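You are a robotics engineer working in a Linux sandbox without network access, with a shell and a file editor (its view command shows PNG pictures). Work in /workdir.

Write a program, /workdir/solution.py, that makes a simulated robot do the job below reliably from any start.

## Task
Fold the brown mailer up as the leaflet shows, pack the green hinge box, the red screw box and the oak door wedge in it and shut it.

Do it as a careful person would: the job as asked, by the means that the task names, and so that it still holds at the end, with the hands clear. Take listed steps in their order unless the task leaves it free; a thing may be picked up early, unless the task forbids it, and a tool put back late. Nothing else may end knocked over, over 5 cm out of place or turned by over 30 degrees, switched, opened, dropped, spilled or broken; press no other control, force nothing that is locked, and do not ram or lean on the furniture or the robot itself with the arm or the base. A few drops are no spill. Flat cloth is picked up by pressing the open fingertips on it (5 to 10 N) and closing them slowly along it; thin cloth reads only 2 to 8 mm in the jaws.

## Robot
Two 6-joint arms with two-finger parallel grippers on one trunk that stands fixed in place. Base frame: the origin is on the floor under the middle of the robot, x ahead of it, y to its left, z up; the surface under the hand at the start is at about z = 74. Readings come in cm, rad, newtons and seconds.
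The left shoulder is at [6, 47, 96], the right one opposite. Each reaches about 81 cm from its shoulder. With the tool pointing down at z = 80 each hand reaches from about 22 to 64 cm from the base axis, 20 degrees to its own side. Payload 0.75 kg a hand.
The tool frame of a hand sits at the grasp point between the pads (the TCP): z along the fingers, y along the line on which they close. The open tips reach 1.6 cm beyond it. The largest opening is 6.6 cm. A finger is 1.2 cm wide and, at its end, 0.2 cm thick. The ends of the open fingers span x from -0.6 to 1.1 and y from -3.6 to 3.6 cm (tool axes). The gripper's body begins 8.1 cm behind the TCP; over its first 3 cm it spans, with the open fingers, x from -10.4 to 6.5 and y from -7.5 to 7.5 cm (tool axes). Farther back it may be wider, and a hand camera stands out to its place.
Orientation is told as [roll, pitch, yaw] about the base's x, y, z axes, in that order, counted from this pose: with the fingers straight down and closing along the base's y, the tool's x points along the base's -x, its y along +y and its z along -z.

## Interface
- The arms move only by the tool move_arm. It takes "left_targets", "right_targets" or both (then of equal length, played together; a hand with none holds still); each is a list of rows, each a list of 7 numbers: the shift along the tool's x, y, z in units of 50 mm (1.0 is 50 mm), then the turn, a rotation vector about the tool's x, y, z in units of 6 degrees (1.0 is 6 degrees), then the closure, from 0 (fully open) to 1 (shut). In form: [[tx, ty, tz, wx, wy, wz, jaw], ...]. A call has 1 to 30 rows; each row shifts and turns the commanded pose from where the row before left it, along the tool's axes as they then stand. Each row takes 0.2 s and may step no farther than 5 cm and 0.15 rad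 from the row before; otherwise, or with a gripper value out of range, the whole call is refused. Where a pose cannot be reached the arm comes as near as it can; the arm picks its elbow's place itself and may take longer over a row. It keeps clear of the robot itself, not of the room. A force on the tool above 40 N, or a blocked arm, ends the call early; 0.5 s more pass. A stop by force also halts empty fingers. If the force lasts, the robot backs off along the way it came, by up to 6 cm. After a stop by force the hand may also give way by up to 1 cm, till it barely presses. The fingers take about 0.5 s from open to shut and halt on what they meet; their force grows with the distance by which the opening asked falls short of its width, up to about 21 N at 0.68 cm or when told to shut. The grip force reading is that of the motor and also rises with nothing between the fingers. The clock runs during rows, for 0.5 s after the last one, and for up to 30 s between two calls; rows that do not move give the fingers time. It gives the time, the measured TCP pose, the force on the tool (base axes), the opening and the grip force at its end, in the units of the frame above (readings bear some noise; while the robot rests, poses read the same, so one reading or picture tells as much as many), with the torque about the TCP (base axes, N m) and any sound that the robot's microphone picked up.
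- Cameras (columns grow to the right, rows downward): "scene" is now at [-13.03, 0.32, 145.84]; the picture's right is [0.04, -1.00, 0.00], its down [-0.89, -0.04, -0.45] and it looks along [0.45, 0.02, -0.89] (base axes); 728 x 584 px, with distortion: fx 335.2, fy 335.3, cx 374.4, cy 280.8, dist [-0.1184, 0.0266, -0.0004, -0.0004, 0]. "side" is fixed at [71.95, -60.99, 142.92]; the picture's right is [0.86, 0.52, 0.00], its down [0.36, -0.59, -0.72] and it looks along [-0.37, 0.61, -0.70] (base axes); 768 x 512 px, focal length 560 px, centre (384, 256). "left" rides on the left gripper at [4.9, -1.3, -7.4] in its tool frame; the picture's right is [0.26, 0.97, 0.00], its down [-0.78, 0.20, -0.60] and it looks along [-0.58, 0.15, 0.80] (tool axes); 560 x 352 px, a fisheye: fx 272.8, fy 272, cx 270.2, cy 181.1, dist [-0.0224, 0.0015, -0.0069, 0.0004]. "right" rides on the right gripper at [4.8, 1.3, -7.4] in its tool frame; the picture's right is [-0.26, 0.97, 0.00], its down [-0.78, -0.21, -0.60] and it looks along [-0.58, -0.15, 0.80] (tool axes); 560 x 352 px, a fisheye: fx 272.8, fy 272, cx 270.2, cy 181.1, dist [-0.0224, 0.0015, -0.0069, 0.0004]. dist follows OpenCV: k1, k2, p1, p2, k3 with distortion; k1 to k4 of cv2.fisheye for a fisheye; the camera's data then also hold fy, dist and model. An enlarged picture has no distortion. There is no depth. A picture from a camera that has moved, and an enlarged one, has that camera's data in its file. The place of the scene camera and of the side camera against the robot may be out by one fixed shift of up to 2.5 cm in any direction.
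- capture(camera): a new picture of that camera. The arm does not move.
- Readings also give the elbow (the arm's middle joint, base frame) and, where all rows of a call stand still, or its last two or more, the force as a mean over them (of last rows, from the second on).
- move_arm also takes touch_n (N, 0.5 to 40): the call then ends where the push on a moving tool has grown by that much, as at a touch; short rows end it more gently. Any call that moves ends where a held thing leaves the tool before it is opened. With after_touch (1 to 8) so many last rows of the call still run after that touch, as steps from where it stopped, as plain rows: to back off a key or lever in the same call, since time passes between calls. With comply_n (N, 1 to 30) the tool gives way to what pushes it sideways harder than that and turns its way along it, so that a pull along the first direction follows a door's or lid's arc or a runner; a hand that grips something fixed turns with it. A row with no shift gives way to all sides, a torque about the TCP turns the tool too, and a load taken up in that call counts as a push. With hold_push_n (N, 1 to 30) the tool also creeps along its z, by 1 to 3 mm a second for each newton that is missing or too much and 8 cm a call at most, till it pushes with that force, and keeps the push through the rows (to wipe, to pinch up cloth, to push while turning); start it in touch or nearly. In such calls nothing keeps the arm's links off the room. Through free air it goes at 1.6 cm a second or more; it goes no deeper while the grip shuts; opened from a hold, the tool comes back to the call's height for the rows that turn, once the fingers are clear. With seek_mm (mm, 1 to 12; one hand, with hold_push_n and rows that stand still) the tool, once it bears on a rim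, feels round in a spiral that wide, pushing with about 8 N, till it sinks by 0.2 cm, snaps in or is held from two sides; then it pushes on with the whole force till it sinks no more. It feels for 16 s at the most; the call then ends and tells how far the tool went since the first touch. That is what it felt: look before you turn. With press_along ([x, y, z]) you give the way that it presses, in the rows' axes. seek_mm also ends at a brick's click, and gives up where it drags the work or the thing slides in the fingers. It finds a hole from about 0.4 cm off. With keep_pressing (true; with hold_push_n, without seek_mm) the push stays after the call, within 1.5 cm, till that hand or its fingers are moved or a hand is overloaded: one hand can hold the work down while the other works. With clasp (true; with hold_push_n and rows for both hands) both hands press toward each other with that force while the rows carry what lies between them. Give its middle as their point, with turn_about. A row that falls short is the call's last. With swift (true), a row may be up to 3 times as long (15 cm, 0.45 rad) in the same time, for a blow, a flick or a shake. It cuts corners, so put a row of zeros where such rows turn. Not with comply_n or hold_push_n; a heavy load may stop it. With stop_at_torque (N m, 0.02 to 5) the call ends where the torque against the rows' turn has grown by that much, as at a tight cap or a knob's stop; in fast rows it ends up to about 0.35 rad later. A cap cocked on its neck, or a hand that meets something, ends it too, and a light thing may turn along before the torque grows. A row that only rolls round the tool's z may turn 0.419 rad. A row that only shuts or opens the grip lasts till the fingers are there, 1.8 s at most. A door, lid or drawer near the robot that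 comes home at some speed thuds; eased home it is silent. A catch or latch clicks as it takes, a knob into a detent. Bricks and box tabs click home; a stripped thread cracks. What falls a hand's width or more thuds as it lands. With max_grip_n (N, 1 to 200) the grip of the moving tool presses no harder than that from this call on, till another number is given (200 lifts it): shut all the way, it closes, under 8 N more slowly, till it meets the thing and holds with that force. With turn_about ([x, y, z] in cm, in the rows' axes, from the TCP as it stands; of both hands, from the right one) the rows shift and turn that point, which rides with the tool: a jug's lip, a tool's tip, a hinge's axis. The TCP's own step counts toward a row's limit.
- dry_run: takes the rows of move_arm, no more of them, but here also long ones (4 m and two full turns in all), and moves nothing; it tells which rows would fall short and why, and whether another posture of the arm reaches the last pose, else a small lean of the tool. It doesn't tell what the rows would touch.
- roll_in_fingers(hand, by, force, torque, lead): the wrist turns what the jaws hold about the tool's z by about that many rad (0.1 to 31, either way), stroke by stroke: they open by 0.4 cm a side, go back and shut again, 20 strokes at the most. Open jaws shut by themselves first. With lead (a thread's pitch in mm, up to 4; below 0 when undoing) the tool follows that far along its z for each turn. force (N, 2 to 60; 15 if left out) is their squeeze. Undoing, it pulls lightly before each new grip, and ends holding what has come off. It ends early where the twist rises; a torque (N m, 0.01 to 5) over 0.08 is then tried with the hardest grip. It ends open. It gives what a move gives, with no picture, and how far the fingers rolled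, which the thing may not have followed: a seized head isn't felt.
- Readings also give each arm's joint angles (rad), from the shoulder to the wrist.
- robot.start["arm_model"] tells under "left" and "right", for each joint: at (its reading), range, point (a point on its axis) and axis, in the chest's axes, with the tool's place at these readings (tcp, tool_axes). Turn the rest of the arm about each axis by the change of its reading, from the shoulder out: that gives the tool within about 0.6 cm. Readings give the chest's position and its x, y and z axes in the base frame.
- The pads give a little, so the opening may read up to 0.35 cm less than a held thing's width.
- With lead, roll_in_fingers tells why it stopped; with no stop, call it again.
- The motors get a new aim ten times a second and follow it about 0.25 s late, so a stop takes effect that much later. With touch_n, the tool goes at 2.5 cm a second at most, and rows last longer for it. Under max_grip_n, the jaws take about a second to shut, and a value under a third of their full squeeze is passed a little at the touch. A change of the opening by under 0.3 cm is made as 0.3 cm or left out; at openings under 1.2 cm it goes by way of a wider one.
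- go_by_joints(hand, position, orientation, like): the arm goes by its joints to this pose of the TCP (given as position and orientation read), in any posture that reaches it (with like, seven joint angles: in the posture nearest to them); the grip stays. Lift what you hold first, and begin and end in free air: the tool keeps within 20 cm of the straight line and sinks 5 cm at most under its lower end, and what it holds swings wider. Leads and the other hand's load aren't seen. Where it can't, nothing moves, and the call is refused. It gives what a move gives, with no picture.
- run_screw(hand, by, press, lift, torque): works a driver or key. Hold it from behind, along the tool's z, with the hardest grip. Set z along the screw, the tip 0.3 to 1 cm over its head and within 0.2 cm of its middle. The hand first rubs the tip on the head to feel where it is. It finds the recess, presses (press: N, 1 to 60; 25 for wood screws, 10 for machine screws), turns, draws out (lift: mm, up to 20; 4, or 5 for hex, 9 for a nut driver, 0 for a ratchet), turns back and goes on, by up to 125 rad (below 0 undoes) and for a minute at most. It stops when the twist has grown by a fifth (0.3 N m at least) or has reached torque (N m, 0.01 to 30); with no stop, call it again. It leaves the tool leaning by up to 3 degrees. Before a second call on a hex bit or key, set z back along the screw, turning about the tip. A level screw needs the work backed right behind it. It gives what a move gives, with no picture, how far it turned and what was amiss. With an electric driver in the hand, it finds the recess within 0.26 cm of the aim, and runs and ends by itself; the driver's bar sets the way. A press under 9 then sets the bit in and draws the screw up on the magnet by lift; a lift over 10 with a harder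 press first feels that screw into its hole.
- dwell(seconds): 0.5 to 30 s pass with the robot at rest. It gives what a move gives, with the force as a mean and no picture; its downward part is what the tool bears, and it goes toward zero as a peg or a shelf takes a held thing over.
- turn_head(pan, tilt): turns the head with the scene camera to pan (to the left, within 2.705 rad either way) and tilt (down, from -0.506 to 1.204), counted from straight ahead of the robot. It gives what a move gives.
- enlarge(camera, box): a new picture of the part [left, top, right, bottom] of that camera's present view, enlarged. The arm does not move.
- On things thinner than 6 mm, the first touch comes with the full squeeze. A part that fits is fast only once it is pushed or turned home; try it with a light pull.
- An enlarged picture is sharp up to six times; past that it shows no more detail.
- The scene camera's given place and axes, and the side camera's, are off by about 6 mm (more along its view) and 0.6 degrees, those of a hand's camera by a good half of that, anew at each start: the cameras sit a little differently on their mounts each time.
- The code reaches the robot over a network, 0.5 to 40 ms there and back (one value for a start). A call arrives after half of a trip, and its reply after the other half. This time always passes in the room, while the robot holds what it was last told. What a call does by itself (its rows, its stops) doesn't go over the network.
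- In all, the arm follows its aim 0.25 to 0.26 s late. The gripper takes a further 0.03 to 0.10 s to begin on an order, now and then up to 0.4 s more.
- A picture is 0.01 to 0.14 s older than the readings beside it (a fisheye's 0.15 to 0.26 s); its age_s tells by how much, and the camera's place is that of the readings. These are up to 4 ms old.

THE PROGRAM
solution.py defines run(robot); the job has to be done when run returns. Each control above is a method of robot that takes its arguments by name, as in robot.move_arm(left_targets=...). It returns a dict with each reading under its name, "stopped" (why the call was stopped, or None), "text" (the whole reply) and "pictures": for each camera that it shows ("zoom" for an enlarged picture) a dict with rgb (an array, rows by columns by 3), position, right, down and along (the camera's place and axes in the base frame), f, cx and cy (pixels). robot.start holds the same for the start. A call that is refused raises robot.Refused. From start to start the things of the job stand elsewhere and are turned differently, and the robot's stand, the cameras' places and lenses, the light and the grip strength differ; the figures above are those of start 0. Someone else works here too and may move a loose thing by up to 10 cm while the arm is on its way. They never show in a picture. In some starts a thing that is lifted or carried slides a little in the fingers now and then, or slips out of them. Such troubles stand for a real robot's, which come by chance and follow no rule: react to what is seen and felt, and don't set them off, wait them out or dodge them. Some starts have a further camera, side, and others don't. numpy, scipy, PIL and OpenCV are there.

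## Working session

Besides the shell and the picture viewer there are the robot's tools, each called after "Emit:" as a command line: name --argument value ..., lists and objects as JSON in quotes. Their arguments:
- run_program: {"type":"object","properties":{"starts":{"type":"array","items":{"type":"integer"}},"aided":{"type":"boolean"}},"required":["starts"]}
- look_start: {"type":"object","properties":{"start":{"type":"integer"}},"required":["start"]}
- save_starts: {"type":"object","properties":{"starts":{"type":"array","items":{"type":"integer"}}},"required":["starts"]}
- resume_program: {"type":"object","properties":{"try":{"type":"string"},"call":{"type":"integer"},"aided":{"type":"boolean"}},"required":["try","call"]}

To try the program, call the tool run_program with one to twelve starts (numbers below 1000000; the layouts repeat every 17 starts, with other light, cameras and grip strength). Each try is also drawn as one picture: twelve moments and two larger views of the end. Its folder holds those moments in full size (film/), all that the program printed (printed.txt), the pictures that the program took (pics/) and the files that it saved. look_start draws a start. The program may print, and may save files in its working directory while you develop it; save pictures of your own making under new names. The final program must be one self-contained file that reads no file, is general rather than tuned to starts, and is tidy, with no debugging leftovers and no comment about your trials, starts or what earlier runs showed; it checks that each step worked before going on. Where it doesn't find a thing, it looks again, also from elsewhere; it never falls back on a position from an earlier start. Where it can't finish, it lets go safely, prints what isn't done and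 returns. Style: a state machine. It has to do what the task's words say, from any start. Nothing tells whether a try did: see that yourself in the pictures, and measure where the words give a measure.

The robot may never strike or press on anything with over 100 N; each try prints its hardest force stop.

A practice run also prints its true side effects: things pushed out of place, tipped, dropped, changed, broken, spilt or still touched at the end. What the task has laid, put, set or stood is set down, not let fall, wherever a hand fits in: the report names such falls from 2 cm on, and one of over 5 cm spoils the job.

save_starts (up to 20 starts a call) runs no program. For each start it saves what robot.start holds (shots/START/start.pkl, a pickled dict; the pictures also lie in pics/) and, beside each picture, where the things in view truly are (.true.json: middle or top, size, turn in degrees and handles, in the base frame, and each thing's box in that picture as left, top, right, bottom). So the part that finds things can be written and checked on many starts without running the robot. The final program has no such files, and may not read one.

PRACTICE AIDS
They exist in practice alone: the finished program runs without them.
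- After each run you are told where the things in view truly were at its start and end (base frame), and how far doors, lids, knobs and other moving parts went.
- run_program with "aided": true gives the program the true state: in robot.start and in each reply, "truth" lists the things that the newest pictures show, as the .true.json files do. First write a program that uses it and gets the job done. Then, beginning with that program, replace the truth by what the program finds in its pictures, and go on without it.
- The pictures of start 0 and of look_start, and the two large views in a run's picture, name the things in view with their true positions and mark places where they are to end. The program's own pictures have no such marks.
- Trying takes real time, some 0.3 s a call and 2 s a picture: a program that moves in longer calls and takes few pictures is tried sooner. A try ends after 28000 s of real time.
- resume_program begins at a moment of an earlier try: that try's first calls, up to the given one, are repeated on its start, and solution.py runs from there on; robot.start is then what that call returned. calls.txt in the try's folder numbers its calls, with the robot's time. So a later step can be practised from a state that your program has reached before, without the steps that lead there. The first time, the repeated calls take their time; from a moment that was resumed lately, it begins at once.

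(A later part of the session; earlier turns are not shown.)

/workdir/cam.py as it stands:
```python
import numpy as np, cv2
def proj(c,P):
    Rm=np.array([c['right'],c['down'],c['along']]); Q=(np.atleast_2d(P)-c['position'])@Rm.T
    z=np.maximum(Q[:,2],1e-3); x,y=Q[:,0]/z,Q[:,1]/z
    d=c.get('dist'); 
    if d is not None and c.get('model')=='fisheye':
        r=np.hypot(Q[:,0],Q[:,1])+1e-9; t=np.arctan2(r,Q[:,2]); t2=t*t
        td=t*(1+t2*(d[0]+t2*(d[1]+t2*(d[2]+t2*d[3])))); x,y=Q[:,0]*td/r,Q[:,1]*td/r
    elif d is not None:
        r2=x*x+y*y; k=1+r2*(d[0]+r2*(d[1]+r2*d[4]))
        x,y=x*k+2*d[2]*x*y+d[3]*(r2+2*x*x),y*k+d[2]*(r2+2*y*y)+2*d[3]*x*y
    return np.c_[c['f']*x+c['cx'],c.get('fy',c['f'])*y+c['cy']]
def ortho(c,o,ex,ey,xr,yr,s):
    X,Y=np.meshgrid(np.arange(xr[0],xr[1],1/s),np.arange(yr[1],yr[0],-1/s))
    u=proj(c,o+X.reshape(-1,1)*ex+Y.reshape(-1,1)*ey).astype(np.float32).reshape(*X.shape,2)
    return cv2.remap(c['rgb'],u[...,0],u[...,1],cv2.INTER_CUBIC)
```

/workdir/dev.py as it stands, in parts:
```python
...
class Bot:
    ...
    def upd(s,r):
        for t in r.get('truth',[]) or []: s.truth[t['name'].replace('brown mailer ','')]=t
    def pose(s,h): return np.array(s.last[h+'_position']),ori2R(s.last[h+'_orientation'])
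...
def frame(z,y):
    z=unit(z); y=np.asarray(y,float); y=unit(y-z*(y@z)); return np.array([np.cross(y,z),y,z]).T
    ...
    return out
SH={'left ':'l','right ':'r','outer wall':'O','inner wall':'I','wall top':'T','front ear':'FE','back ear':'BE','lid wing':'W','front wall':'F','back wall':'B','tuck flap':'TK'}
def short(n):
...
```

View /workdir/v/a.png

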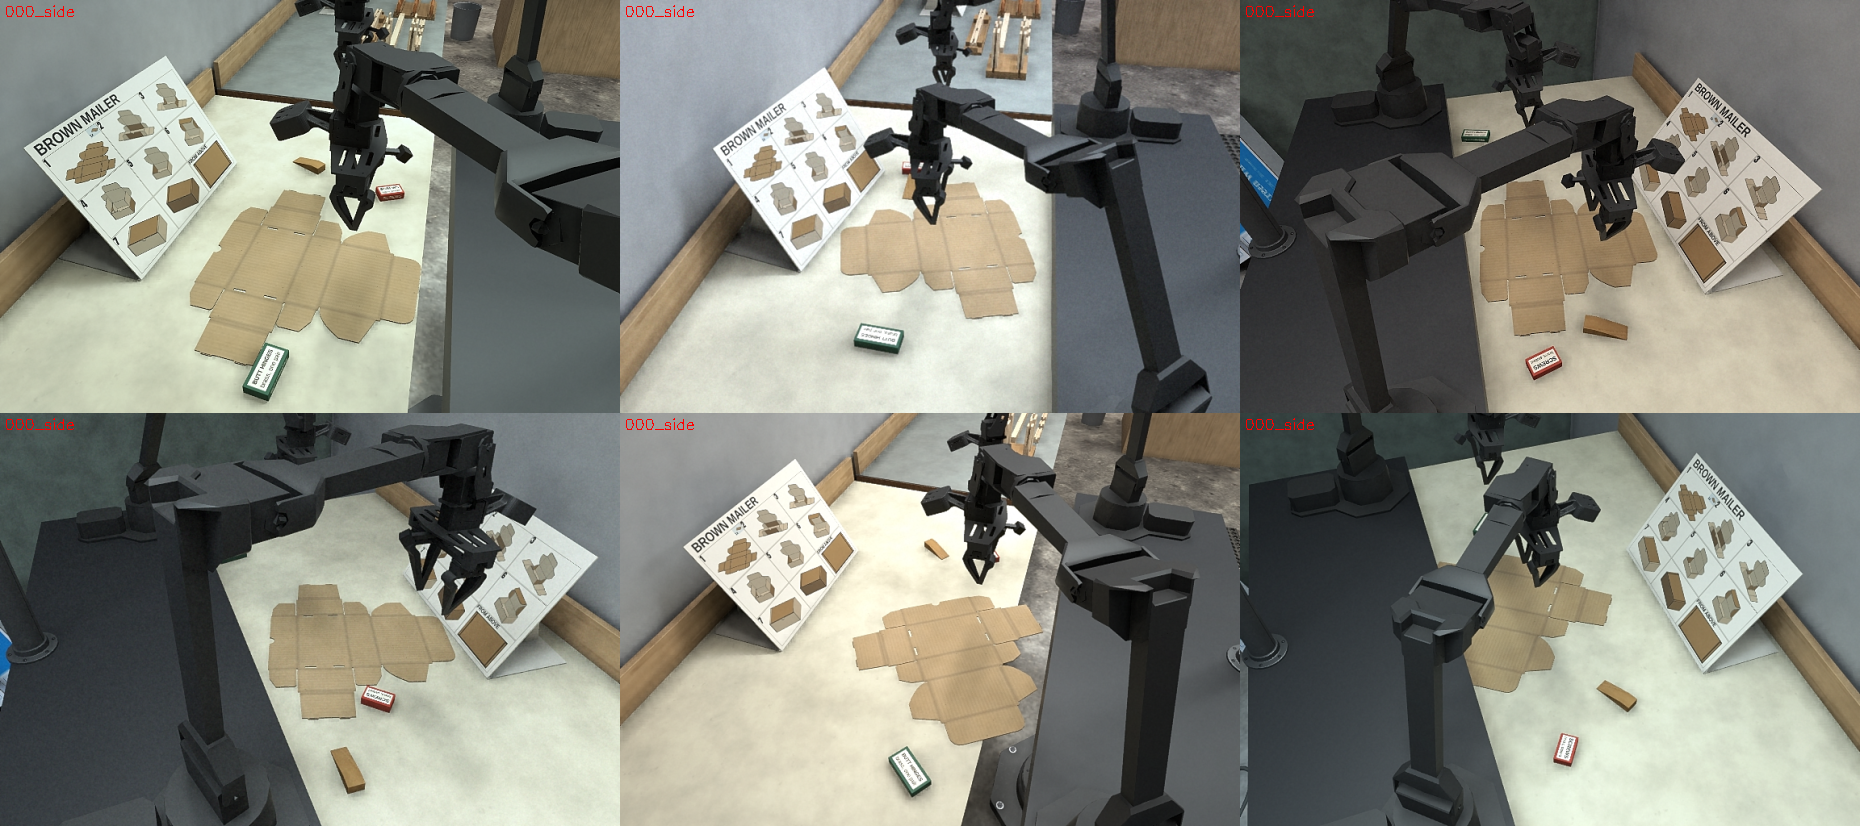

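```bash
mkdir -p /workdir/src && cd /workdir/src && cat > p0_head.py <<'EOF'
"""Fold a roll-end mailer, pack three things in it and shut it, with two arms.

Lengths are in cm, forces in N, angles in degrees unless they are joint angles.
The mailer's own frame has its origin under the middle of its floor, X along
its long side, Y toward the lid and z up from the table.
"""
from collections import namedtuple

import cv2
import numpy as np
from scipy.ndimage import map_coordinates
from scipy.optimize import least_squares
from scipy.spatial.transform import Rotation

LEFT, RIGHT = "left", "right"
HANDS = (LEFT, RIGHT)
OTHER = {LEFT: RIGHT, RIGHT: LEFT}
SIGN = {LEFT: -1, RIGHT: 1}
TABLE_Z = 74.0


class Trouble(Exception):
    """A step did not come out as it should."""


# --------------------------------------------------------------------------
# Geometry
# --------------------------------------------------------------------------

def vec(*values):
    return np.array(values, float)


def unit(v):
    return np.asarray(v, float) / np.linalg.norm(v)


def sin(degrees):
    return np.sin(np.radians(degrees))


def cos(degrees):
    return np.cos(np.radians(degrees))


def wrap(degrees, period=360):
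    return (degrees + period / 2) % period - period / 2


def rot(rotvec):
    """Rotation matrix of a rotation vector in radians."""
    angle = np.linalg.norm(rotvec)
    if angle < 1e-12:
        return np.eye(3)
    x, y, z = np.asarray(rotvec, float) / angle
    cross = np.array([[0, -z, y], [z, 0, -x], [-y, x, 0]])
    return np.eye(3) + np.sin(angle) * cross + (1 - np.cos(angle)) * cross @ cross


def unrot(matrix):
    return Rotation.from_matrix(matrix).as_rotvec()


def about_x(degrees):
    return rot([np.radians(degrees), 0, 0])


def about_y(degrees):
    return rot([0, np.radians(degrees), 0])


def about_z(degrees):
    return rot([0, 0, np.radians(degrees)])


def aim(azimuth, pitch, roll=0):
    """Tool axes for fingers that point along an azimuth and down by a pitch.

    With no roll the jaws close along a level line.
    """
    level = np.array([[0, 0, 1], [0, 1, 0], [-1, 0, 0]], float)
    return about_z(azimuth) @ about_y(pitch) @ level @ about_z(roll)
EOF
cat > p1_arm.py <<'EOF'
# --------------------------------------------------------------------------
# Arms
# --------------------------------------------------------------------------

JOINTS = [0, 1, 3, 4, 5, 6]
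FULL_GAP = 6.59
TIP = 1.6
JOINT_SLACK = vec(3, 11, 9, 6, 6, 8) / 1000       # rad that friction leaves undone
JOINT_STIFFNESS = vec(75, 220, 150, 25, 100, 15)  # N m per rad
NO_PUSH = np.zeros(3)

# Where the TCP is to be, the opening of the jaws and the force that the tool is to exert.
Way = namedtuple("Way", "p R gap push")


class Arm:
    """One arm's kinematics, its calibration and what it was last told."""

    def __init__(self, name, start):
        model, chest = start["arm_model"][name], np.array(start["chest position"])
        self.name = name
        self.q_zero = np.array(model["at"])[JOINTS]
        self.points = np.array(model["point"])[JOINTS] + chest
        self.axes = np.array([unit(model["axis"][j]) for j in JOINTS])
        self.limits = np.array(model["range"])[JOINTS]
        self.tcp = np.array(model["tcp"]) + chest
        self.tool = Rotation.from_matrix(np.array(model["tool_axes"]).T).as_matrix()
        self.offset = np.zeros(6)
        self.gap = FULL_GAP
        self.read(start)
        self.restart()

    def read(self, reply):
        name = self.name
        self.q_read = np.array(reply[name + "_joint angles"])[JOINTS]
        turn = Rotation.from_euler("xyz", reply[name + "_orientation"]).as_matrix()
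        self.pose_read = np.array(reply[name + "_position"]), turn @ np.diag([-1.0, 1, -1])
        self.width = reply[name + "_grip_width"]
        self.force = np.array(reply[name + "_contact_force"])

    def restart(self):
        """Take the measured pose as the commanded one, as the robot does after a stop."""
        self.command = self.pose_read
        self.q = self.q_read + self.offset
        self.slack = np.zeros(6)
        self.push = NO_PUSH

    def chain(self, q):
        """TCP, tool axes, Jacobian and joint places at true joint angles."""
        turn, shift, axes, places = np.eye(3), np.zeros(3), [], []
        for axis, point, angle in zip(self.axes, self.points, q - self.q_zero):
            axes.append(turn @ axis)
            places.append(turn @ point + shift)
            step = rot(axis * angle)
            shift, turn = shift + turn @ (point - step @ point), turn @ step
        p, axes, places = turn @ self.tcp + shift, np.array(axes), np.array(places)
        return p, turn @ self.tool, np.vstack([np.cross(axes, p - places).T, axes.T]), places

    def pose(self, q=None):
        """The true pose of the TCP at the given joint angles, or as it stands."""
        return self.chain(self.q_read + self.offset if q is None else q)[:2]

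    def solve(self, way, q, rounds=30):
        """Joint angles near q that reach a way point, or None."""
        weight = vec(1, 1, 1, 20, 20, 20)
        low, high = self.limits.T + self.offset + vec(0.02, -0.02)[:, None]
        for _ in range(rounds):
            p, R, jacobian, _ = self.chain(q)
            miss = np.r_[way.p - p, unrot(way.R @ R.T)] * weight
            if np.abs(miss).max() < 3e-3:
                break
            jacobian = jacobian * weight[:, None]
            step = np.linalg.solve(jacobian.T @ jacobian + 0.05 * np.eye(6), jacobian.T @ miss)
            q = np.clip(q + step * min(1, 0.4 / np.abs(step).max()), low, high)
        return q if np.linalg.norm(miss) < 0.1 else None

    def posture(self, way):
        """Joint angles for a way point with the wrist bent the usual way, or None."""
        found = []
        for roll in (0, 1.4, -1.4):
            for spin in (0, 2, -2):
                q = self.solve(way, vec(0.8, 0.4, 1.7, roll, 0.9, spin), 50)
                if q is not None and q[4] > 0.1:
                    found.append(q)
            if found:
                return min(found, key=lambda q: abs(q[3]))
        return None

    def line(self, ways, step, turn_step):
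        """Joint angles, opening and push along straight lines through way points."""
        last, q, out = Way(*self.pose(self.q), self.gap, self.push), self.q, []
        for way in ways:
            turn = unrot(way.R @ last.R.T)
            count = max(1, int(np.ceil(max(np.linalg.norm(way.p - last.p) / step,
                                           np.linalg.norm(turn) / turn_step))))
            for part in np.arange(1, count + 1) / count:
                q = self.solve(Way(last.p + (way.p - last.p) * part, rot(turn * part) @ last.R, 0, 0), q)
                if q is None:
                    raise Trouble(f"the {self.name} hand cannot reach {np.round(way.p)}")
                out.append((q, last.gap + (way.gap - last.gap) * part, last.push + (way.push - last.push) * part))
            last = way
        return out

    def swing(self, postures, gap):
        """The same along straight lines in joint space."""
        out, last = [], self.q
        for goal in postures:
            count = max(1, int(np.abs(goal - last).max() / 0.14))
            while True:
                qs = np.linspace(last, goal, count + 1)
                poses = [self.pose(q) for q in qs]
                if all(np.linalg.norm(a[0] - b[0]) < 3.8 and np.linalg.norm(unrot(a[1] @ b[1].T)) < 0.12
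                       for a, b in zip(poses, poses[1:])):
                    break
                count += 1 + count // 6
            out += [(q, gap, NO_PUSH) for q in qs[1:]]
            last = goal
        return out

    def rows(self, q, gap, push, last):
        """Rows of move_arm that bring the true joints to q, allowing for friction and the push."""
        self.slack = np.clip(self.slack + 2 * (q - self.q), -JOINT_SLACK, JOINT_SLACK)
        self.q, self.push = q, push
        if last or abs(gap - self.gap) > 0.35:
            self.gap = gap
        give = self.chain(q)[2][:3].T @ push / 100 / JOINT_STIFFNESS
        p, R = self.pose(q - self.offset + self.slack + give)
        p0, R0 = self.command
        shift, turn = R0.T @ (p - p0), unrot(R0.T @ R)
        self.command = p, R
        count = int(max(np.linalg.norm(shift) / 4.9, np.linalg.norm(turn) / 0.148)) + 1
        closure = float(np.clip(1 - self.gap / FULL_GAP, 0, 1))
        return [[*(rot(-turn * k / count) @ shift / count / 5).tolist(),
                 *(np.degrees(turn) / count / 6).tolist(), closure] for k in range(count)]


class Body:
    """Both arms and the cameras."""

    def __init__(self, robot):
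        self.robot = robot
        self.arms = {hand: Arm(hand, robot.start) for hand in HANDS}

    def note(self, reply):
        for arm in self.arms.values():
            if arm.name + "_joint angles" in reply:
                arm.read(reply)
        return reply

    def play(self, paths, **options):
        """Play joint paths of one or both arms together; a stop is trouble."""
        length = max(len(path) for path in paths.values())
        rows = {hand: [] for hand in paths}
        for k in range(length):
            new = {hand: self.arms[hand].rows(*path[min(k, len(path) - 1)], k >= len(path) - 1)
                   for hand, path in paths.items()}
            count = max(len(part) for part in new.values())
            for hand, part in new.items():
                rows[hand] += part + [[0.0] * 6 + part[-1][6:]] * (count - len(part))
        for k in range(0, len(rows[hand]), 30):
            reply = self.note(self.robot.move_arm(**{h + "_targets": r[k:k + 30] for h, r in rows.items()}, **options))
            short = [hand for hand in paths if any(hand in key and "reach" in key for key in reply)]
            if reply["stopped"] or short:
                for hand in HANDS if reply["stopped"] else paths:
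                    self.arms[hand].restart()
                raise Trouble(reply["stopped"] or f"the {short[0]} hand fell short")

    def move(self, ways, step=2.0, turn_step=0.1, **options):
        """Move hands along straight lines; ways holds a list of way points for each hand."""
        self.play({hand: self.arms[hand].line(points, step, turn_step) for hand, points in ways.items()}, **options)

    def swing(self, ways):
        """Move hands through free air by their joints."""
        paths = {}
        for hand, points in ways.items():
            postures = [self.arms[hand].posture(way) for way in points]
            if any(q is None for q in postures):
                raise Trouble(f"the {hand} arm has no posture for the next step")
            paths[hand] = self.arms[hand].swing(postures, points[-1].gap)
        self.play(paths)

    def grip(self, hand, gap, **options):
        arm = self.arms[hand]
        self.play({hand: [(arm.q, gap, arm.push)] * 2}, **options)

    def picture(self, camera, box=None):
        if box is None:
            return self.note(self.robot.capture(camera=camera))["pictures"][camera]
        return self.note(self.robot.enlarge(camera=camera, box=[int(v) for v in box]))["pictures"]["zoom"]
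EOF
cat > p2_card.py <<'EOF'
# --------------------------------------------------------------------------
# The mailer
# --------------------------------------------------------------------------

CARD = 0.3
FLOOR_X, FLOOR_Y = 9.58, 5.65
EAR_X, RIDGE_X, INNER_X, STRIP_X = 9.23, 15.89, 16.57, 22.4
LID_Y, TUCK_Y, END_Y = 11.94, 22.9, 28.45
WING_X, WING_END = 8.43, 13.6
WALL = 6.28

# A panel of the flat blank: the panel it hangs on, a point and the axis of its crease, and its outline.
Panel = namedtuple("Panel", "parent point axis outline")


def make_panels():
    def flip(outline, x, y):
        return [(u * x, v * y) for u, v in outline]

    def whole(half):
        return half + flip(half, -1, 1)[::-1]

    ear = [(EAR_X, 5.95), (14.0, 5.95), (14.26, 6.25), (14.26, 10.1), (11.85, 11.47), (EAR_X, 11.68)]
    wing = [(WING_X, 12.1), (9.6, 12.25), (11, 13.15), (12.3, 14.6), (WING_END, 16.5), (WING_END, 20.1), (WING_X, 22.1)]
    inner = [(INNER_X, 5.35), (STRIP_X, 5.1), (STRIP_X, 3.98), (22.65, 3.85), (22.65, 2.0), (STRIP_X, 1.87)]
    panels = {
        "floor": (None, (0, 0), (0, 0), whole([(FLOOR_X, -FLOOR_Y), (FLOOR_X, FLOOR_Y)])),
        "front wall": ("floor", (0, -FLOOR_Y), (-1, 0),
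                       whole([(EAR_X, -FLOOR_Y), (EAR_X, -11.9), (1.05, -11.9), (0.85, -11.25), (0.4, -10.9)])),
        "back wall": ("floor", (0, FLOOR_Y), (1, 0), whole([(EAR_X, FLOOR_Y), (EAR_X, LID_Y)])),
        "lid": ("back wall", (0, LID_Y), (1, 0), whole([(WING_X, LID_Y), (WING_X, TUCK_Y)])),
        "tuck flap": ("lid", (0, TUCK_Y), (1, 0),
                      whole([(7.9, TUCK_Y), (7.9, 26.4), (7.65, 27.4), (6.9, 28.15), (5.9, END_Y)])),
    }
    for hand, s in SIGN.items():
        for name, parent, x, outline in (
                ("front ear", "front wall", EAR_X, flip(ear, 1, -1)),
                ("back ear", "back wall", EAR_X, ear),
                ("lid wing", "lid", WING_X, wing),
                ("outer wall", "floor", FLOOR_X, [(FLOOR_X, -5.75), (RIDGE_X, -5.75), (RIDGE_X, 5.75), (FLOOR_X, 5.75)]),
                ("wall top", f"{hand} outer wall", RIDGE_X,
                 [(RIDGE_X, -5.37), (INNER_X, -5.35), (INNER_X, 5.35), (RIDGE_X, 5.37)]),
                ("inner wall", f"{hand} wall top", INNER_X, inner + flip(inner, 1, -1)[::-1])):
            panels[f"{hand} {name}"] = (parent, (s * x, 0), (0, -s), flip(outline, s, 1))
    return {name: Panel(parent, vec(*point, CARD / 2), vec(*axis, 0), np.c_[outline, np.full(len(outline), CARD / 2)])
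            for name, (parent, point, axis, outline) in panels.items()}


PANELS = make_panels()


class Mailer:
    """Where the mailer lies and how far its creases are folded."""

    def __init__(self, x, y, yaw, folds=None):
        self.x, self.y, self.yaw = x, y, yaw
        self.folds = {name: 0.0 for name in PANELS if name != "floor"} | dict(folds or {})
        self.origin, self.axes = vec(x, y, TABLE_Z), about_z(yaw)

    def frames(self):
        """For each panel, the turn and shift that take it from the flat blank to the base frame."""
        out = {"floor": (self.axes, self.origin)}
        for name, panel in PANELS.items():
            if panel.parent:
                turn, shift = out[panel.parent]
                fold = rot(panel.axis * np.radians(self.folds[name]))
                out[name] = turn @ fold, shift + turn @ (panel.point - fold @ panel.point)
        return out

    def outlines(self):
        return {name: PANELS[name].outline @ turn.T + shift for name, (turn, shift) in self.frames().items()}

    def way(self, hand, tip, axes, gap=0.0, finger=None, push=(0, 0, 0)):
        """A way point from where the fingertips are to be, in the mailer's frame.

        It is written for the right hand and mirrored for the left one. With finger (a direction)
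        the tip is that of the finger on that side, else the middle between both.
        """
        mirror = np.diag([SIGN[hand], 1.0, 1.0])
        side = 0 if finger is None else np.sign(axes[:, 1] @ finger)
        tcp = np.array(tip, float) - axes @ vec(0, side * gap / 2, TIP)
        turn = self.axes @ mirror
        return Way(self.origin + turn @ tcp, turn @ axes @ np.diag([1.0, SIGN[hand], 1.0]), gap, turn @ np.array(push, float))

    def tip(self, arm, finger=None):
        """Where an arm's fingertips are, in the same terms."""
        p, R = arm.pose()
        back = np.diag([SIGN[arm.name], 1.0, 1.0]) @ self.axes.T
        side = 0 if finger is None else np.sign((back @ R[:, 1]) @ finger)
        return back @ (p + R @ vec(0, side * arm.width / 2, TIP) - self.origin)
EOF
cd /workdir && cat > harness.py <<'EOF'
"""Development harness: loads src/p*.py into one namespace, counts calls, checkpoints, dry runs."""
import glob,pickle,sys,types,os,copy
import numpy as np
S=types.ModuleType('S'); sys.modules['S']=S
for f in sorted(glob.glob('/workdir/src/p*.py')): exec(compile(open(f).read(),f,'exec'),S.__dict__)
globals().update({k:v for k,v in S.__dict__.items() if not k.startswith('__')})
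np.set_printoptions(precision=2,suppress=True,linewidth=200)
OFF6={'left':np.radians([1.52,1.15,-1.28,-4.35,0.06,1.9]),'right':np.radians([0.51,-1.16,1.42,0.95,-3.31,1.96])}
SH={'left ':'l','right ':'r','outer wall':'O','inner wall':'I','wall top':'T','front ear':'FE','back ear':'BE','lid wing':'W','front wall':'F','back wall':'B','tuck flap':'TK'}
def short(n):
    for a,c in SH.items(): n=n.replace(a,c)
    return n
class Spy:
    """Wraps the robot: counts calls, keeps the truth."""
    def __init__(s,robot,n=0):
        s.r=robot; s.start=robot.start; s.n=n; s.truth={}; s.Refused=getattr(robot,'Refused',Exception); s.log=[]; s.upd(robot.start)
    def upd(s,r):
        s.last=r
        for t in r.get('truth') or []: s.truth[t['name'].replace('brown mailer ','')]=t
        s.seen={t['name'].replace('brown mailer ','') for t in r.get('truth') or []}
    def __getattr__(s,k):
        f=getattr(s.r,k)
        def g(**kw):
            r=f(**kw); s.n+=1; s.upd(r)
            for key in r:
                if 'sound' in key or 'hear' in key or 'reach' in key: print('   *',s.n,key,r[key])
            if r.get('stopped'): print('   *',s.n,r['stopped'][:90])
            return r
        return g
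    def mailer(s):
        m=s.truth['brown mailer']; b=s.truth.get('back wall')
        yaw=m['yaw']
        return Mailer(m['centre'][0],m['centre'][1],yaw,{k:t['now'] for k,t in s.truth.items() if 'now' in t})
    def ang(s):
        a=' '.join(f"{short(k)}{'=' if k in s.seen else '~'}{t['now']:.0f}" for k,t in sorted(s.truth.items(),key=lambda x:short(x[0])) if 'now' in t and abs(t['now'])>1.5)
        m=s.truth.get('brown mailer')
        return a+(f" |{m['centre']} {m['yaw']:.0f} t{m['tilt']}" if m else '')
# ---- clearance model
def boxpts(x,y,z,n=3):
    return np.array([(a,b,c) for a in np.linspace(*x,n) for b in np.linspace(*y,n if y[1]-y[0]<8 else 9) for c in np.linspace(*z,n)])
def grip_pts(hand,gap):
    out={}; f=[]
    zs=np.linspace(1.6,-7,13)
    for z in zs:
        xl=np.interp(-z,[-1.6,5.2,7],[-0.5,-2.7,-2]); xh=np.interp(-z,[-1.6,3.5,5,7],[0.5,1.55,2.75,1.8])
        yo=np.interp(-z,[-1.6,3.4,5.5],[0.15,2.3,2.55]); yi=np.interp(-z,[-1.6,6.5],[0,0.65])
        f+=[(x,s*(y+gap/2),z) for x in (xl,xh) for y in (yi,yo) for s in (1,-1)]
    f=np.array(f); out['tip']=f[f[:,2]>0]; out['finger']=f[f[:,2]<=0]
    out['rail']=boxpts((-1.8,1.8),(-7.5,7.5),(-9.8,-7))
    s=SIGN[hand]; out['cube']=boxpts((3.8,6.1),(1.3*s-1.2,1.3*s+1.2),(-8.7,-6.7))
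    out['d405']=np.vstack([boxpts((-10.4,-6),(-2.1,2.1),(-13.7,-9.2)),boxpts((-6,-2),(-1.5,1.5),(-13,-10.5))])
    out['motor']=np.vstack([boxpts((-2.2,2.2),(-3,3),(-15,-9.8)),boxpts((-2.5,2.5),(-2.8,2.8),(-22,-15))])
    return out
def arm_pts(arm,q,gap):
    p,R,Jm,P=arm.chain(q); out={k:v@R.T+p for k,v in grip_pts(arm.name,gap).items()}
    ring=boxpts((-2.2,2.2),(-2.2,2.2),(-2.2,2.2),2)
    out['forearm']=np.vstack([ring+P[2]+(P[4]-P[2])*t for t in np.linspace(0,1,10)])
    return out
def poly_dist(P,turn,shift,outline):
    L=(P-shift)@turn; c=outline[:,:2].astype(np.float32)
    a=c[None]; b=np.roll(c,-1,0)[None]; x=L[:,None,:2]; d=b-a
    t=np.clip(((x-a)*d).sum(2)/(d*d).sum(2),0,1); e=np.linalg.norm(x-a-t[...,None]*d,axis=2).min(1)
    cr=((a[...,1]>x[...,1])!=(b[...,1]>x[...,1]))&(x[...,0]<d[...,0]*(x[...,1]-a[...,1])/(d[...,1]+1e-12)+a[...,0])
    e[cr.sum(1)%2==1]=0
    return np.hypot(e,L[:,2]-0.15)-0.15
def clear(arms,qs,gaps,M=None,foot=62,ignore=()):
    from scipy.spatial import cKDTree
    res={}; pts={h:arm_pts(arms[h],qs[h],gaps[h]) for h in qs}
    for h in pts:
        for k,P in pts[h].items():
            n=h[0]+'.'+k
            if k not in('tip','finger'): res[n,'table']=P[:,2].min()-74
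            dx,dz=P[:,0]-17.5,P[:,2]-83
            res[n,'deck']=np.where((dx>0)&(dz>0),np.hypot(dx,dz),np.maximum(dx,dz)).min()
            res[n,'leaflet']=np.maximum((foot-P[:,0])*cos(30)+(P[:,2]-74)*sin(30),P[:,1]-14).min()
            if M is not None:
                for name,(t,s) in M.frames().items():
                    if k in('tip',) or any(i in name for i in ignore): continue
                    if abs(t[2,2])>0.999 and abs(s[2]-74)<0.05: continue
                    res[n,short(name)]=poly_dist(P,t,s,PANELS[name].outline).min()
    if len(pts)==2:
        T=cKDTree(np.vstack(list(pts['right'].values())))
        for k,P in pts['left'].items(): res['l.'+k,'right arm']=T.query(P)[0].min()-0.5
    return res
def report(res,lim=1.2):
    return ' '.join(f'{a}/{b}={v:.1f}' for (a,b),v in sorted(res.items(),key=lambda x:x[1]) if v<lim)
def start_of(n): return pickle.load(open(f'/workdir/shots/{n}/start.pkl','rb'))
def arms_of(n=6): s=start_of(n); return {h:Arm(h,s) for h in HANDS}
def probe(M,ways,lim=1.2,foot=62,ignore=(),arms=arms_of(),tag=''):
    qs={h:arms[h].posture(w) for h,w in ways.items()}
    if any(q is None for q in qs.values()): print(tag,'NO POSTURE',qs); return
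    print(tag,*[f'{h[0]}{q}' for h,q in qs.items()],report(clear(arms,qs,{h:w.gap for h,w in ways.items()},M,foot,ignore),lim))
EOF
cat > t1.py <<'EOF'
from harness import *
M=Mailer(32.5,0,-90)
print('drag holders (right hand)')
for az,p,roll in ((147,75,0),(180,75,0),(90,90,0),(180,90,0),(180,60,0),(200,50,0),(180,45,0),(120,50,0),(160,42,0)):
    probe(M,{RIGHT:M.way(RIGHT,(6,-3,0.3),aim(az,p,roll),3)},tag=(az,p,roll))
print('holder on lid')
for az,p,roll in ((135,75,0),(135,60,0),(180,60,0),(180,70,0)):
    probe(M,{RIGHT:M.way(RIGHT,(0,18,0.3),aim(az,p,roll),6),LEFT:M.way(LEFT,(13.6,18.3,0),aim(180,70,90),6.5,(1,0,0))},tag=(az,p,roll))
print('wing lift')
for roll in (90,-90):
  for p in (70,40):
    probe(M,{LEFT:M.way(LEFT,(13.6,18.3,0 if p==70 else 2),aim(180,p,roll),6.5,(1,0,0))},tag=(p,roll))
print('wing pinch')
for roll in (90,-90):
 for b in (0,30):
  for th in (0,30,60,90,115,140):
    e=40*(1-th/140); M=Mailer(32.5,0,-90,{'back wall':th,'left lid wing':e})
    t,s=Mailer(0,0,0,{'back wall':th,'right lid wing':e}).frames()['right lid wing']
    tip=t@vec(10.3,16,0.15)+s-[0,0,74]
    probe(M,{LEFT:M.way(LEFT,tip,t@aim(180+b,0,roll),0.3)},tag=(roll,b,th),ignore=['left lid wing'])
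EOF
python3 t1.py
```

```text
drag holders (right hand)
(147, 75, 0) r[ 1.06  0.59  1.82 -0.04  0.47  0.09] 
(180, 75, 0) r[ 0.98  0.61  1.78  0.28  0.55 -0.81] 
(90, 90, 0) r[1.05 0.71 1.55 0.   0.88 1.05] 
(180, 90, 0) r[ 1.05  0.71  1.55 -0.    0.88 -0.52] 
(180, 60, 0) r[ 0.91  0.58  1.96  1.09  0.35 -1.66] 
(200, 50, 0) r[ 0.78  0.67  1.89  1.24  0.66 -2.2 ] 
(180, 45, 0) r[ 0.83  0.63  2.09  1.93  0.53 -2.56] 
(120, 50, 0) r[ 1.25  0.6   2.05 -1.73  0.44  2.34] r.rail/deck=0.7 r.cube/deck=1.0
(160, 42, 0) r[ 0.96  0.61  2.21  2.76  0.53 -2.98] 
holder on lid
(135, 75, 0) r[ 0.82  1.17  0.63 -0.01  1.08  0.03] l[0.58 0.9  1.18 0.37 0.9  0.36] l.rail/right arm=1.1
(135, 60, 0) r[ 0.82  0.97  1.13 -0.03  0.52  0.06] l[0.58 0.9  1.18 0.37 0.9  0.36] 
(180, 60, 0) r[ 0.68  1.11  0.84  0.51  0.91 -1.15] l[0.58 0.9  1.18 0.37 0.9  0.36] 
(180, 70, 0) NO POSTURE {'right': None, 'left': array([0.58, 0.9 , 1.18, 0.37, 0.9 , 0.36])}
wing lift
(70, 90) l[0.58 0.9  1.18 0.37 0.9  0.36] 
(40, 90) l[ 0.4   0.82  1.46  1.18  0.87 -0.43] 
(70, -90) l[ 0.58  0.9   1.18  0.37  0.9  -2.78] 
(40, -90) l[0.4  0.82 1.47 1.18 0.87 2.72] 
wing pinch
(90, 0, 0) l[ 0.45  0.86  1.52  1.29  0.8  -0.53] l.rail/table=1.1
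(90, 0, 30) l[ 0.49  0.69  1.89  2.01  0.77 -1.6 ] 
(90, 0, 60) l[ 0.52  0.67  2.11  2.36  1.11 -2.4 ] 
(90, 0, 90) l[ 0.54  0.75  2.19  2.35  1.43 -3.  ] 
(90, 0, 115) l[0.55 0.82 2.21 2.23 1.55 2.8 ] 
(90, 0, 140) l[0.56 0.87 2.21 2.13 1.54 2.32] l.rail/table=-0.1 l.cube/table=1.0
(90, 30, 0) NO POSTURE {'left': None}
(90, 30, 30) l[ 0.44  0.82  1.41  1.05  1.06 -0.73] 
(90, 30, 60) l[ 0.5   0.54  1.86  1.43  0.76 -1.54] 
(90, 30, 90) l[ 0.6   0.41  2.19  2.06  0.7  -2.59] 
(90, 30, 115) l[0.72 0.44 2.38 2.52 0.87 2.87] 
(90, 30, 140) l[0.85 0.59 2.47 2.82 1.17 2.23] 
(-90, 0, 0) l[0.45 0.86 1.52 1.29 0.8  2.61] l.rail/table=1.1
(-90, 0, 30) l[0.49 0.69 1.89 2.01 0.77 1.54] 
(-90, 0, 60) l[0.52 0.67 2.11 2.36 1.11 0.74] 
(-90, 0, 90) l[0.54 0.75 2.19 2.35 1.43 0.14] l.d405/table=0.1
(-90, 0, 115) l[ 0.55  0.82  2.21  2.23  1.55 -0.34] l.d405/table=-1.7
(-90, 0, 140) l[ 0.56  0.87  2.21  2.13  1.54 -0.82] l.d405/table=-1.5 l.rail/table=-0.1
(-90, 30, 0) NO POSTURE {'left': None}
(-90, 30, 30) l[0.44 0.82 1.41 1.05 1.06 2.41] 
(-90, 30, 60) l[0.5  0.54 1.86 1.43 0.76 1.6 ] 
(-90, 30, 90) l[0.6  0.42 2.19 2.06 0.7  0.55] 
(-90, 30, 115) l[ 0.72  0.44  2.38  2.52  0.88 -0.27] 
(-90, 30, 140) l[ 0.85  0.59  2.47  2.82  1.17 -0.92] 
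```

```bash
cd /workdir && cat >> harness.py <<'EOF'
# ---- experiments
from cam import proj as _proj
class Exp:
    """Scratch experiment context with checkpoints."""
    def __init__(s,robot,ck=None,sn=6):
        s.sn=sn
        if ck is None:
            s.spy=Spy(robot); s.b=Body(s.spy)
            for h in HANDS: s.b.arms[h].offset=OFF6[h]; s.b.arms[h].restart()
        else:
            d=pickle.load(open(glob.glob(f'/workdir/runs/{ck[0]:03d}_*/ck_{ck[1]}.pkl')[0],'rb'))
            s.spy=Spy(robot,d['n']); s.spy.truth={**d['truth'],**s.spy.truth}; s.b=Body.__new__(Body); s.b.robot=s.spy; s.b.arms=d['arms']
            assert abs(robot.start['t']-d['t'])<0.3,(robot.start['t'],d['t'],d['n'])
        s.cams=start_of(sn)['pictures']
    def ck(s,name):
        pickle.dump(dict(n=s.spy.n,t=s.spy.last['t'],truth=s.spy.truth,arms=s.b.arms),open(f'ck_{name}.pkl','wb')); print('CK',name,s.spy.n)
    def view(s,cam,at,half=100):
        c=s.cams[cam]; u=_proj(c,np.array(at,float))[0]; H,W=c['rgb'].shape[:2]; hy=half*H/W
        u=np.clip(u,[half,hy],[W-half,H-hy]); s.b.picture(cam,[u[0]-half,u[1]-hy,u[0]+half,u[1]+hy])
    def look(s,cam='scene'):
        s.b.picture(cam); return s.spy.mailer()
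    def rep(s,tag,M=None,h=None,finger=None):
        x=''
        if h: a=s.b.arms[h]; x=f'{M.tip(a,finger)} F{a.force@M.axes} w{a.width:.1f}'
        print(tag,x,s.spy.ang())
    def park(s,*hands):
        s.b.swing({h:[Way(vec(33,-SIGN[h]*36,93),aim(0,90),FULL_GAP,NO_PUSH)] for h in hands or HANDS})
EOF
cat > solution.py <<'EOF'
import sys; sys.path.insert(0,'/workdir')
from harness import *
def run(robot):
    e=Exp(robot); b=e.b; L,R=LEFT,RIGHT
    e.park(); M=e.look(); e.rep('start')
    # drag
    def drag(M,G,F=8):
        A=aim(90,90); tip=vec(0,3,0.3); up=vec(0,0,1)
        b.swing({R:[M.way(R,tip+6*up,A,6.5)]})
        b.move({R:[M.way(R,tip+1*up,A,6.5)]}); b.move({R:[M.way(R,tip,A,6.5,push=(0,0,-F))]},step=0.4); e.rep('press',M,R)
        b.move({R:[G.way(R,tip,A,6.5,push=(0,0,-F))]},step=1,turn_step=0.05); e.rep('dragged',G,R)
        b.move({R:[G.way(R,tip+6*up,A,6.5)]})
    drag(M,Mailer(32.5,0,-90)); e.park(R); M=e.look(); e.rep('after'); e.ck('dragged')
    # wing lift
    H=aim(150,60); out=(1,0,0); A=aim(180,70,-90)
    b.swing({R:[M.way(R,(0,17,6),H,4)],L:[M.way(L,(15,16.9,6),A,6.5,out)]})
    b.move({R:[M.way(R,(0,17,1.3),H,4)],L:[M.way(L,(14.7,17.3,1.2),A,6.5,out)]},step=1.5)
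    b.move({R:[M.way(R,(0,17,0.3),H,4,push=(0,0,-12))],L:[M.way(L,(14.7,17.3,-0.6),A,6.5,out)]},step=0.4); e.rep('down',M,L,out)
    z0=M.tip(b.arms[L],out)[2]
    b.move({L:[M.way(L,(13.6,17.3,z0),A,6.5,out,(-3,0,-2)),M.way(L,(13.6,17.3,z0),A,6.5,out,(-6,0,-2))]},step=0.4); e.rep('edge',M,L,out)
    r=5.17
    b.move({L:[M.way(L,(WING_X+r*cos(t),17.3,z0+r*sin(t)),A,6.5,out,vec(-cos(t),0,-sin(t))*6) for t in range(5,51,5)]},step=0.7); e.rep('lift',M,L,out)
    e.view('scene',M.origin+M.axes@vec(-10,17,3),60); e.rep('lift',M,L,out); e.ck('wing')
    A=aim(180,42,-90)
    b.move({L:[M.way(L,(15.5,17,4.5),aim(180,60,-90),6.5,out),M.way(L,(15.5,16.5,0.8),A,5,out)]},step=1); e.rep('off',M,L,out)
    b.move({L:[M.way(L,(13,16.5,0.8),A,5,out),M.way(L,(10.6,16.5,1.3),A,5,out)]},step=0.7); e.rep('under',M,L,out)
    b.move({L:[M.way(L,(10.4,16.5,1.8),A,0.5,out)]},step=0.4); b.grip(L,0); e.rep('pinch',M,L)
    e.view('scene',M.origin+M.axes@vec(-10,17,3),60); e.rep('pinch',M,L); e.ck('pinch')
EOF
```

```text
(no output)
```

Emit:
run_program --starts '[6]' --aided true

```text
start 6: the program crashed; ended at 13 s after 9 calls; force stops 0; side effects: none; picture: runs/014_start6/film.png
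truly, at the start (base frame, cm): brown mailer middle [32.4, -5.9, 74.1], turned -98.0 degrees; green hinge box middle [24.9, 40.8, 74.9], turned -17.0 degrees; brown mailer inside top [32.8, -5.9, 74.3], turned -98.0 degrees; red screw box middle [28.6, -34.8, 74.9], turned -167.0 degrees; oak door wedge middle [42.0, -30.8, 74.9], turned 155.0 degrees; brown mailer right back ear middle [39.4, -18.7, 74.1], turned to 0.0 degrees (shut 90.0, open 0.0); brown mailer right lid wing middle [48.3, -18.9, 74.1], turned to 0.0 degrees (shut 90.0, open 0.0); brown mailer right wall top middle [30.2, -22.0, 74.1], turned to 0.0 degrees (shut 90.0, open 0.0); brown mailer left outer wall middle [34.1, 6.7, 74.1], turned to -0.0 degrees (shut 90.0, open 0.0); brown mailer right inner wall middle [29.7, -25.4, 74.1], turned to 0.0 degrees (shut 90.0, open 0.0); brown mailer left wall top middle [34.6, 10.2, 74.1], turned to 0.0 degrees (shut 90.0, open 0.0); brown mailer right outer wall middle [30.7, -18.5, 74.1], turned to -0.0 degrees (shut 90.0, open 0.0); brown mailer left inner wall middle [35.0, 13.6, 74.1], turned to 0.0 degrees (shut 90.0, open 0.0); brown mailer left back ear middle [42.6, 4.6, 74.1], turned to 0.0 degrees (shut 90.0, open 0.0); brown mailer left front ear middle [25.4, 6.9, 74.1], turned to -0.0 degrees (shut 90.0, open 0.0); brown mailer back wall middle [41.1, -7.1, 74.1], turned to -0.0 degrees (shut 90.0, open 0.0)
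truly, at the end (base frame, cm): brown mailer middle [33.7, -1.1, 74.1], turned -96.0 degrees; green hinge box middle [24.9, 40.8, 74.9], turned -17.0 degrees; brown mailer inside top [34.1, -1.1, 74.3], turned -96.0 degrees; red screw box middle [28.6, -34.8, 74.9], turned -167.0 degrees; oak door wedge middle [42.0, -30.8, 74.9], turned 155.0 degrees; brown mailer right inner wall middle [31.6, -20.7, 74.2], turned to 0.0 degrees (shut 90.0, open 0.0); brown mailer left inner wall middle [35.8, 18.4, 74.2], turned to -0.0 degrees (shut 90.0, open 0.0); brown mailer right wall top middle [32.0, -17.3, 74.2], turned to -0.1 degrees (shut 90.0, open 0.0); brown mailer left wall top middle [35.4, 15.0, 74.2], turned to -0.0 degrees (shut 90.0, open 0.0); brown mailer right outer wall middle [32.4, -13.8, 74.2], turned to 0.1 degrees (shut 90.0, open 0.0); brown mailer left outer wall middle [35.0, 11.6, 74.2], turned to 0.4 degrees (shut 90.0, open 0.0); brown mailer right back ear middle [41.1, -13.7, 74.2], turned to 0.0 degrees (shut 90.0, open 0.0); brown mailer left front ear middle [26.3, 11.5, 74.2], turned to 0.2 degrees (shut 90.0, open 0.0); brown mailer right front ear middle [23.9, -11.9, 74.2], turned to 0.0 degrees (shut 90.0, open 0.0); brown mailer left back ear middle [43.6, 9.7, 74.2], turned to 0.0 degrees (shut 90.0, open 0.0); brown mailer right lid wing middle [50.0, -13.7, 74.2], turned to 0.0 degrees (shut 90.0, open 0.0)
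truly, parts that move: brown mailer right back ear turns from 90 (shut) to 0 (open) degrees: 0 at the start, 0 to 0 on the way, 0 at the end; brown mailer right lid wing turns from 90 (shut) to 0 (open) degrees: 0 at the start, 0 to 0 on the way, 0 at the end; brown mailer right wall top turns from 90 (shut) to 0 (open) degrees: 0 at the start, -0.1 to 0 on the way, -0.1 at the end; brown mailer left outer wall turns from 90 (shut) to 0 (open) degrees: -0 at the start, -0 to 0.7 on the way, 0.4 at the end; brown mailer right inner wall turns from 90 (shut) to 0 (open) degrees: 0 at the start, 0 to 0 on the way, 0 at the end; brown mailer left wall top turns from 90 (shut) to 0 (open) degrees: 0 at the start, 0 to 0 on the way, -0 at the end; brown mailer right outer wall turns from 90 (shut) to 0 (open) degrees: -0 at the start, -0 to 0.1 on the way, 0.1 at the end; brown mailer left inner wall turns from 90 (shut) to 0 (open) degrees: 0 at the start, 0 to 0 on the way, -0 at the end
start   |[32.4, -5.9, 74.1] -98 t0
press [0.33 3.03 0.68] F[ 8.89 -4.31 22.2 ] w6.5  |[32.4, -5.9, 74.1] -98 t0
dragged [1.17 4.72 0.77] F[12.3 -3.5 20.3] w6.5  |[33.9, -1.1, 74.1] -96 t0
after   |[33.7, -1.1, 74.1] -96 t0
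Traceback (most recent call last):
  File "solution.py", line 13, in run
    drag(M,Mailer(32.5,0,-90)); e.park(R); M=e.look(); e.rep('after'); e.ck('dragged')
                                                                       ~~~~^^^^^^^^^^^
  File "/workdir/harness.py", line 108, in ck
    pickle.dump(dict(n=s.spy.n,t=s.spy.last['t'],truth=s.spy.truth,arms=s.b.arms),open(f'ck_{name}.pkl','wb')); print('CK',name,s.spy.n)
                                 ~~~~~~~~~~^^^^^
KeyError: 't'
```

```bash
cd /workdir && python3 - <<'EOF'
s=open('harness.py').read()
s=s.replace("        s.last=r\n","        s.last=r\n        if 't' in r: s.t=r['t']\n").replace("t=s.spy.last['t']","t=s.spy.t")
s=s.replace("            assert abs(robot.start['t']-d['t'])<0.3,(robot.start['t'],d['t'],d['n'])\n","            s.spy.t=d['t']\n            assert abs(robot.start.get('t',d['t'])-d['t'])<0.3,(robot.start['t'],d['t'],d['n'])\n")
s+='''
    def land(s,M,spots):
        """spots: hand -> (tip, axes, gap, finger). Returns the stall heights."""
        b=s.b; z={}
        def way(h,dz): t,A,g,f=spots[h]; return M.way(h,vec(*t)+[0,0,dz],A,g,f)
        b.move({h:[way(h,1.2)] for h in spots},step=1.5)
        for d in (0.1,0.5,0.9,1.3):
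            todo=[h for h in spots if h not in z]
            if not todo: break
            b.move({h:[way(h,-d)] for h in todo},step=0.5)
            for h in todo:
                got=M.tip(b.arms[h],spots[h][3])[2]
                if got-(spots[h][0][2]-d)>0.35: z[h]=got; print('  land',h,spots[h][0],'err %.2f'%(got-spots[h][0][2]),'d',d,'F',b.arms[h].force)
        return z
    def hold(s,M,h,tip,A,gap,F=12):
        z=s.land(M,{h:(tip,A,gap,None)})[h]
        s.b.move({h:[M.way(h,(tip[0],tip[1],z),A,gap,push=(0,0,-F))]})
'''
open('harness.py','w').write(s)
EOF
cat > solution.py <<'EOF'
import sys; sys.path.insert(0,'/workdir')
from harness import *
def run(robot):
    e=Exp(robot); b=e.b; L,R=LEFT,RIGHT
    e.park(); M=e.look(); e.rep('start')
    def drag(M,G,F=7):
        A=aim(180,80); tip=vec(9,2,0.3); up=vec(0,0,1)
        b.swing({h:[M.way(h,tip+6*up,A)] for h in HANDS})
        z=e.land(M,{h:(tip,A,0,None) for h in HANDS})
        b.move({h:[M.way(h,(9,2,z[h]),A,push=(0,0,-F))] for h in HANDS}); e.rep('press',M,R)
        b.move({h:[G.way(h,(9,2,z[h]),A,push=(0,0,-F))] for h in HANDS},step=1,turn_step=0.05); e.rep('dragged',G,R); e.rep('dragged',G,L)
        b.move({h:[G.way(h,tip+6*up,A)] for h in HANDS})
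    drag(M,Mailer(32.5,0,-90)); e.park(); M=e.look(); e.rep('after'); e.ck('dragged')
    # wing lift
    H=aim(150,60); out=(1,0,0); A=aim(180,70,-90)
    b.swing({R:[M.way(R,(0,17,6),H,4)],L:[M.way(L,(15,17.3,6),A,6.5,out)]})
    z=e.land(M,{R:((0,17,0.3),H,4,None),L:((14.7,17.3,0),A,6.5,out)}); z0=z[L]
    b.move({R:[M.way(R,(0,17,z[R]),H,4,push=(0,0,-12))]})
    b.move({L:[M.way(L,(13.6,17.3,z0),A,6.5,out,(-3,0,-2)),M.way(L,(13.6,17.3,z0),A,6.5,out,(-6,0,-2))]},step=0.4); e.rep('edge',M,L,out)
    r=5.17
    b.move({L:[M.way(L,(WING_X+r*cos(t),17.3,z0+r*sin(t)),A,6.5,out,vec(-cos(t),0,-sin(t))*6) for t in range(5,51,5)]},step=0.7); e.rep('lift',M,L,out)
    e.view('scene',M.origin+M.axes@vec(-10,17,3),60); e.rep('lift',M,L,out); e.ck('wing')
    A=aim(180,42,-90)
    b.move({L:[M.way(L,(15.5,17,4.5),aim(180,60,-90),6.5,out),M.way(L,(15.5,16.5,z0+0.6),A,5,out)]},step=1); e.rep('off',M,L,out)
    b.move({L:[M.way(L,(13,16.5,z0+0.6),A,5,out),M.way(L,(10.6,16.5,z0+1.1),A,5,out)]},step=0.7); e.rep('under',M,L,out)
    b.move({L:[M.way(L,(10.4,16.5,z0+1.6),A,0.5,out)]},step=0.4); b.grip(L,0); e.rep('pinch',M,L)
    e.view('scene',M.origin+M.axes@vec(-10,17,3),60); e.rep('pinch',M,L); e.ck('pinch')
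EOF
```

```text
(no output)
```

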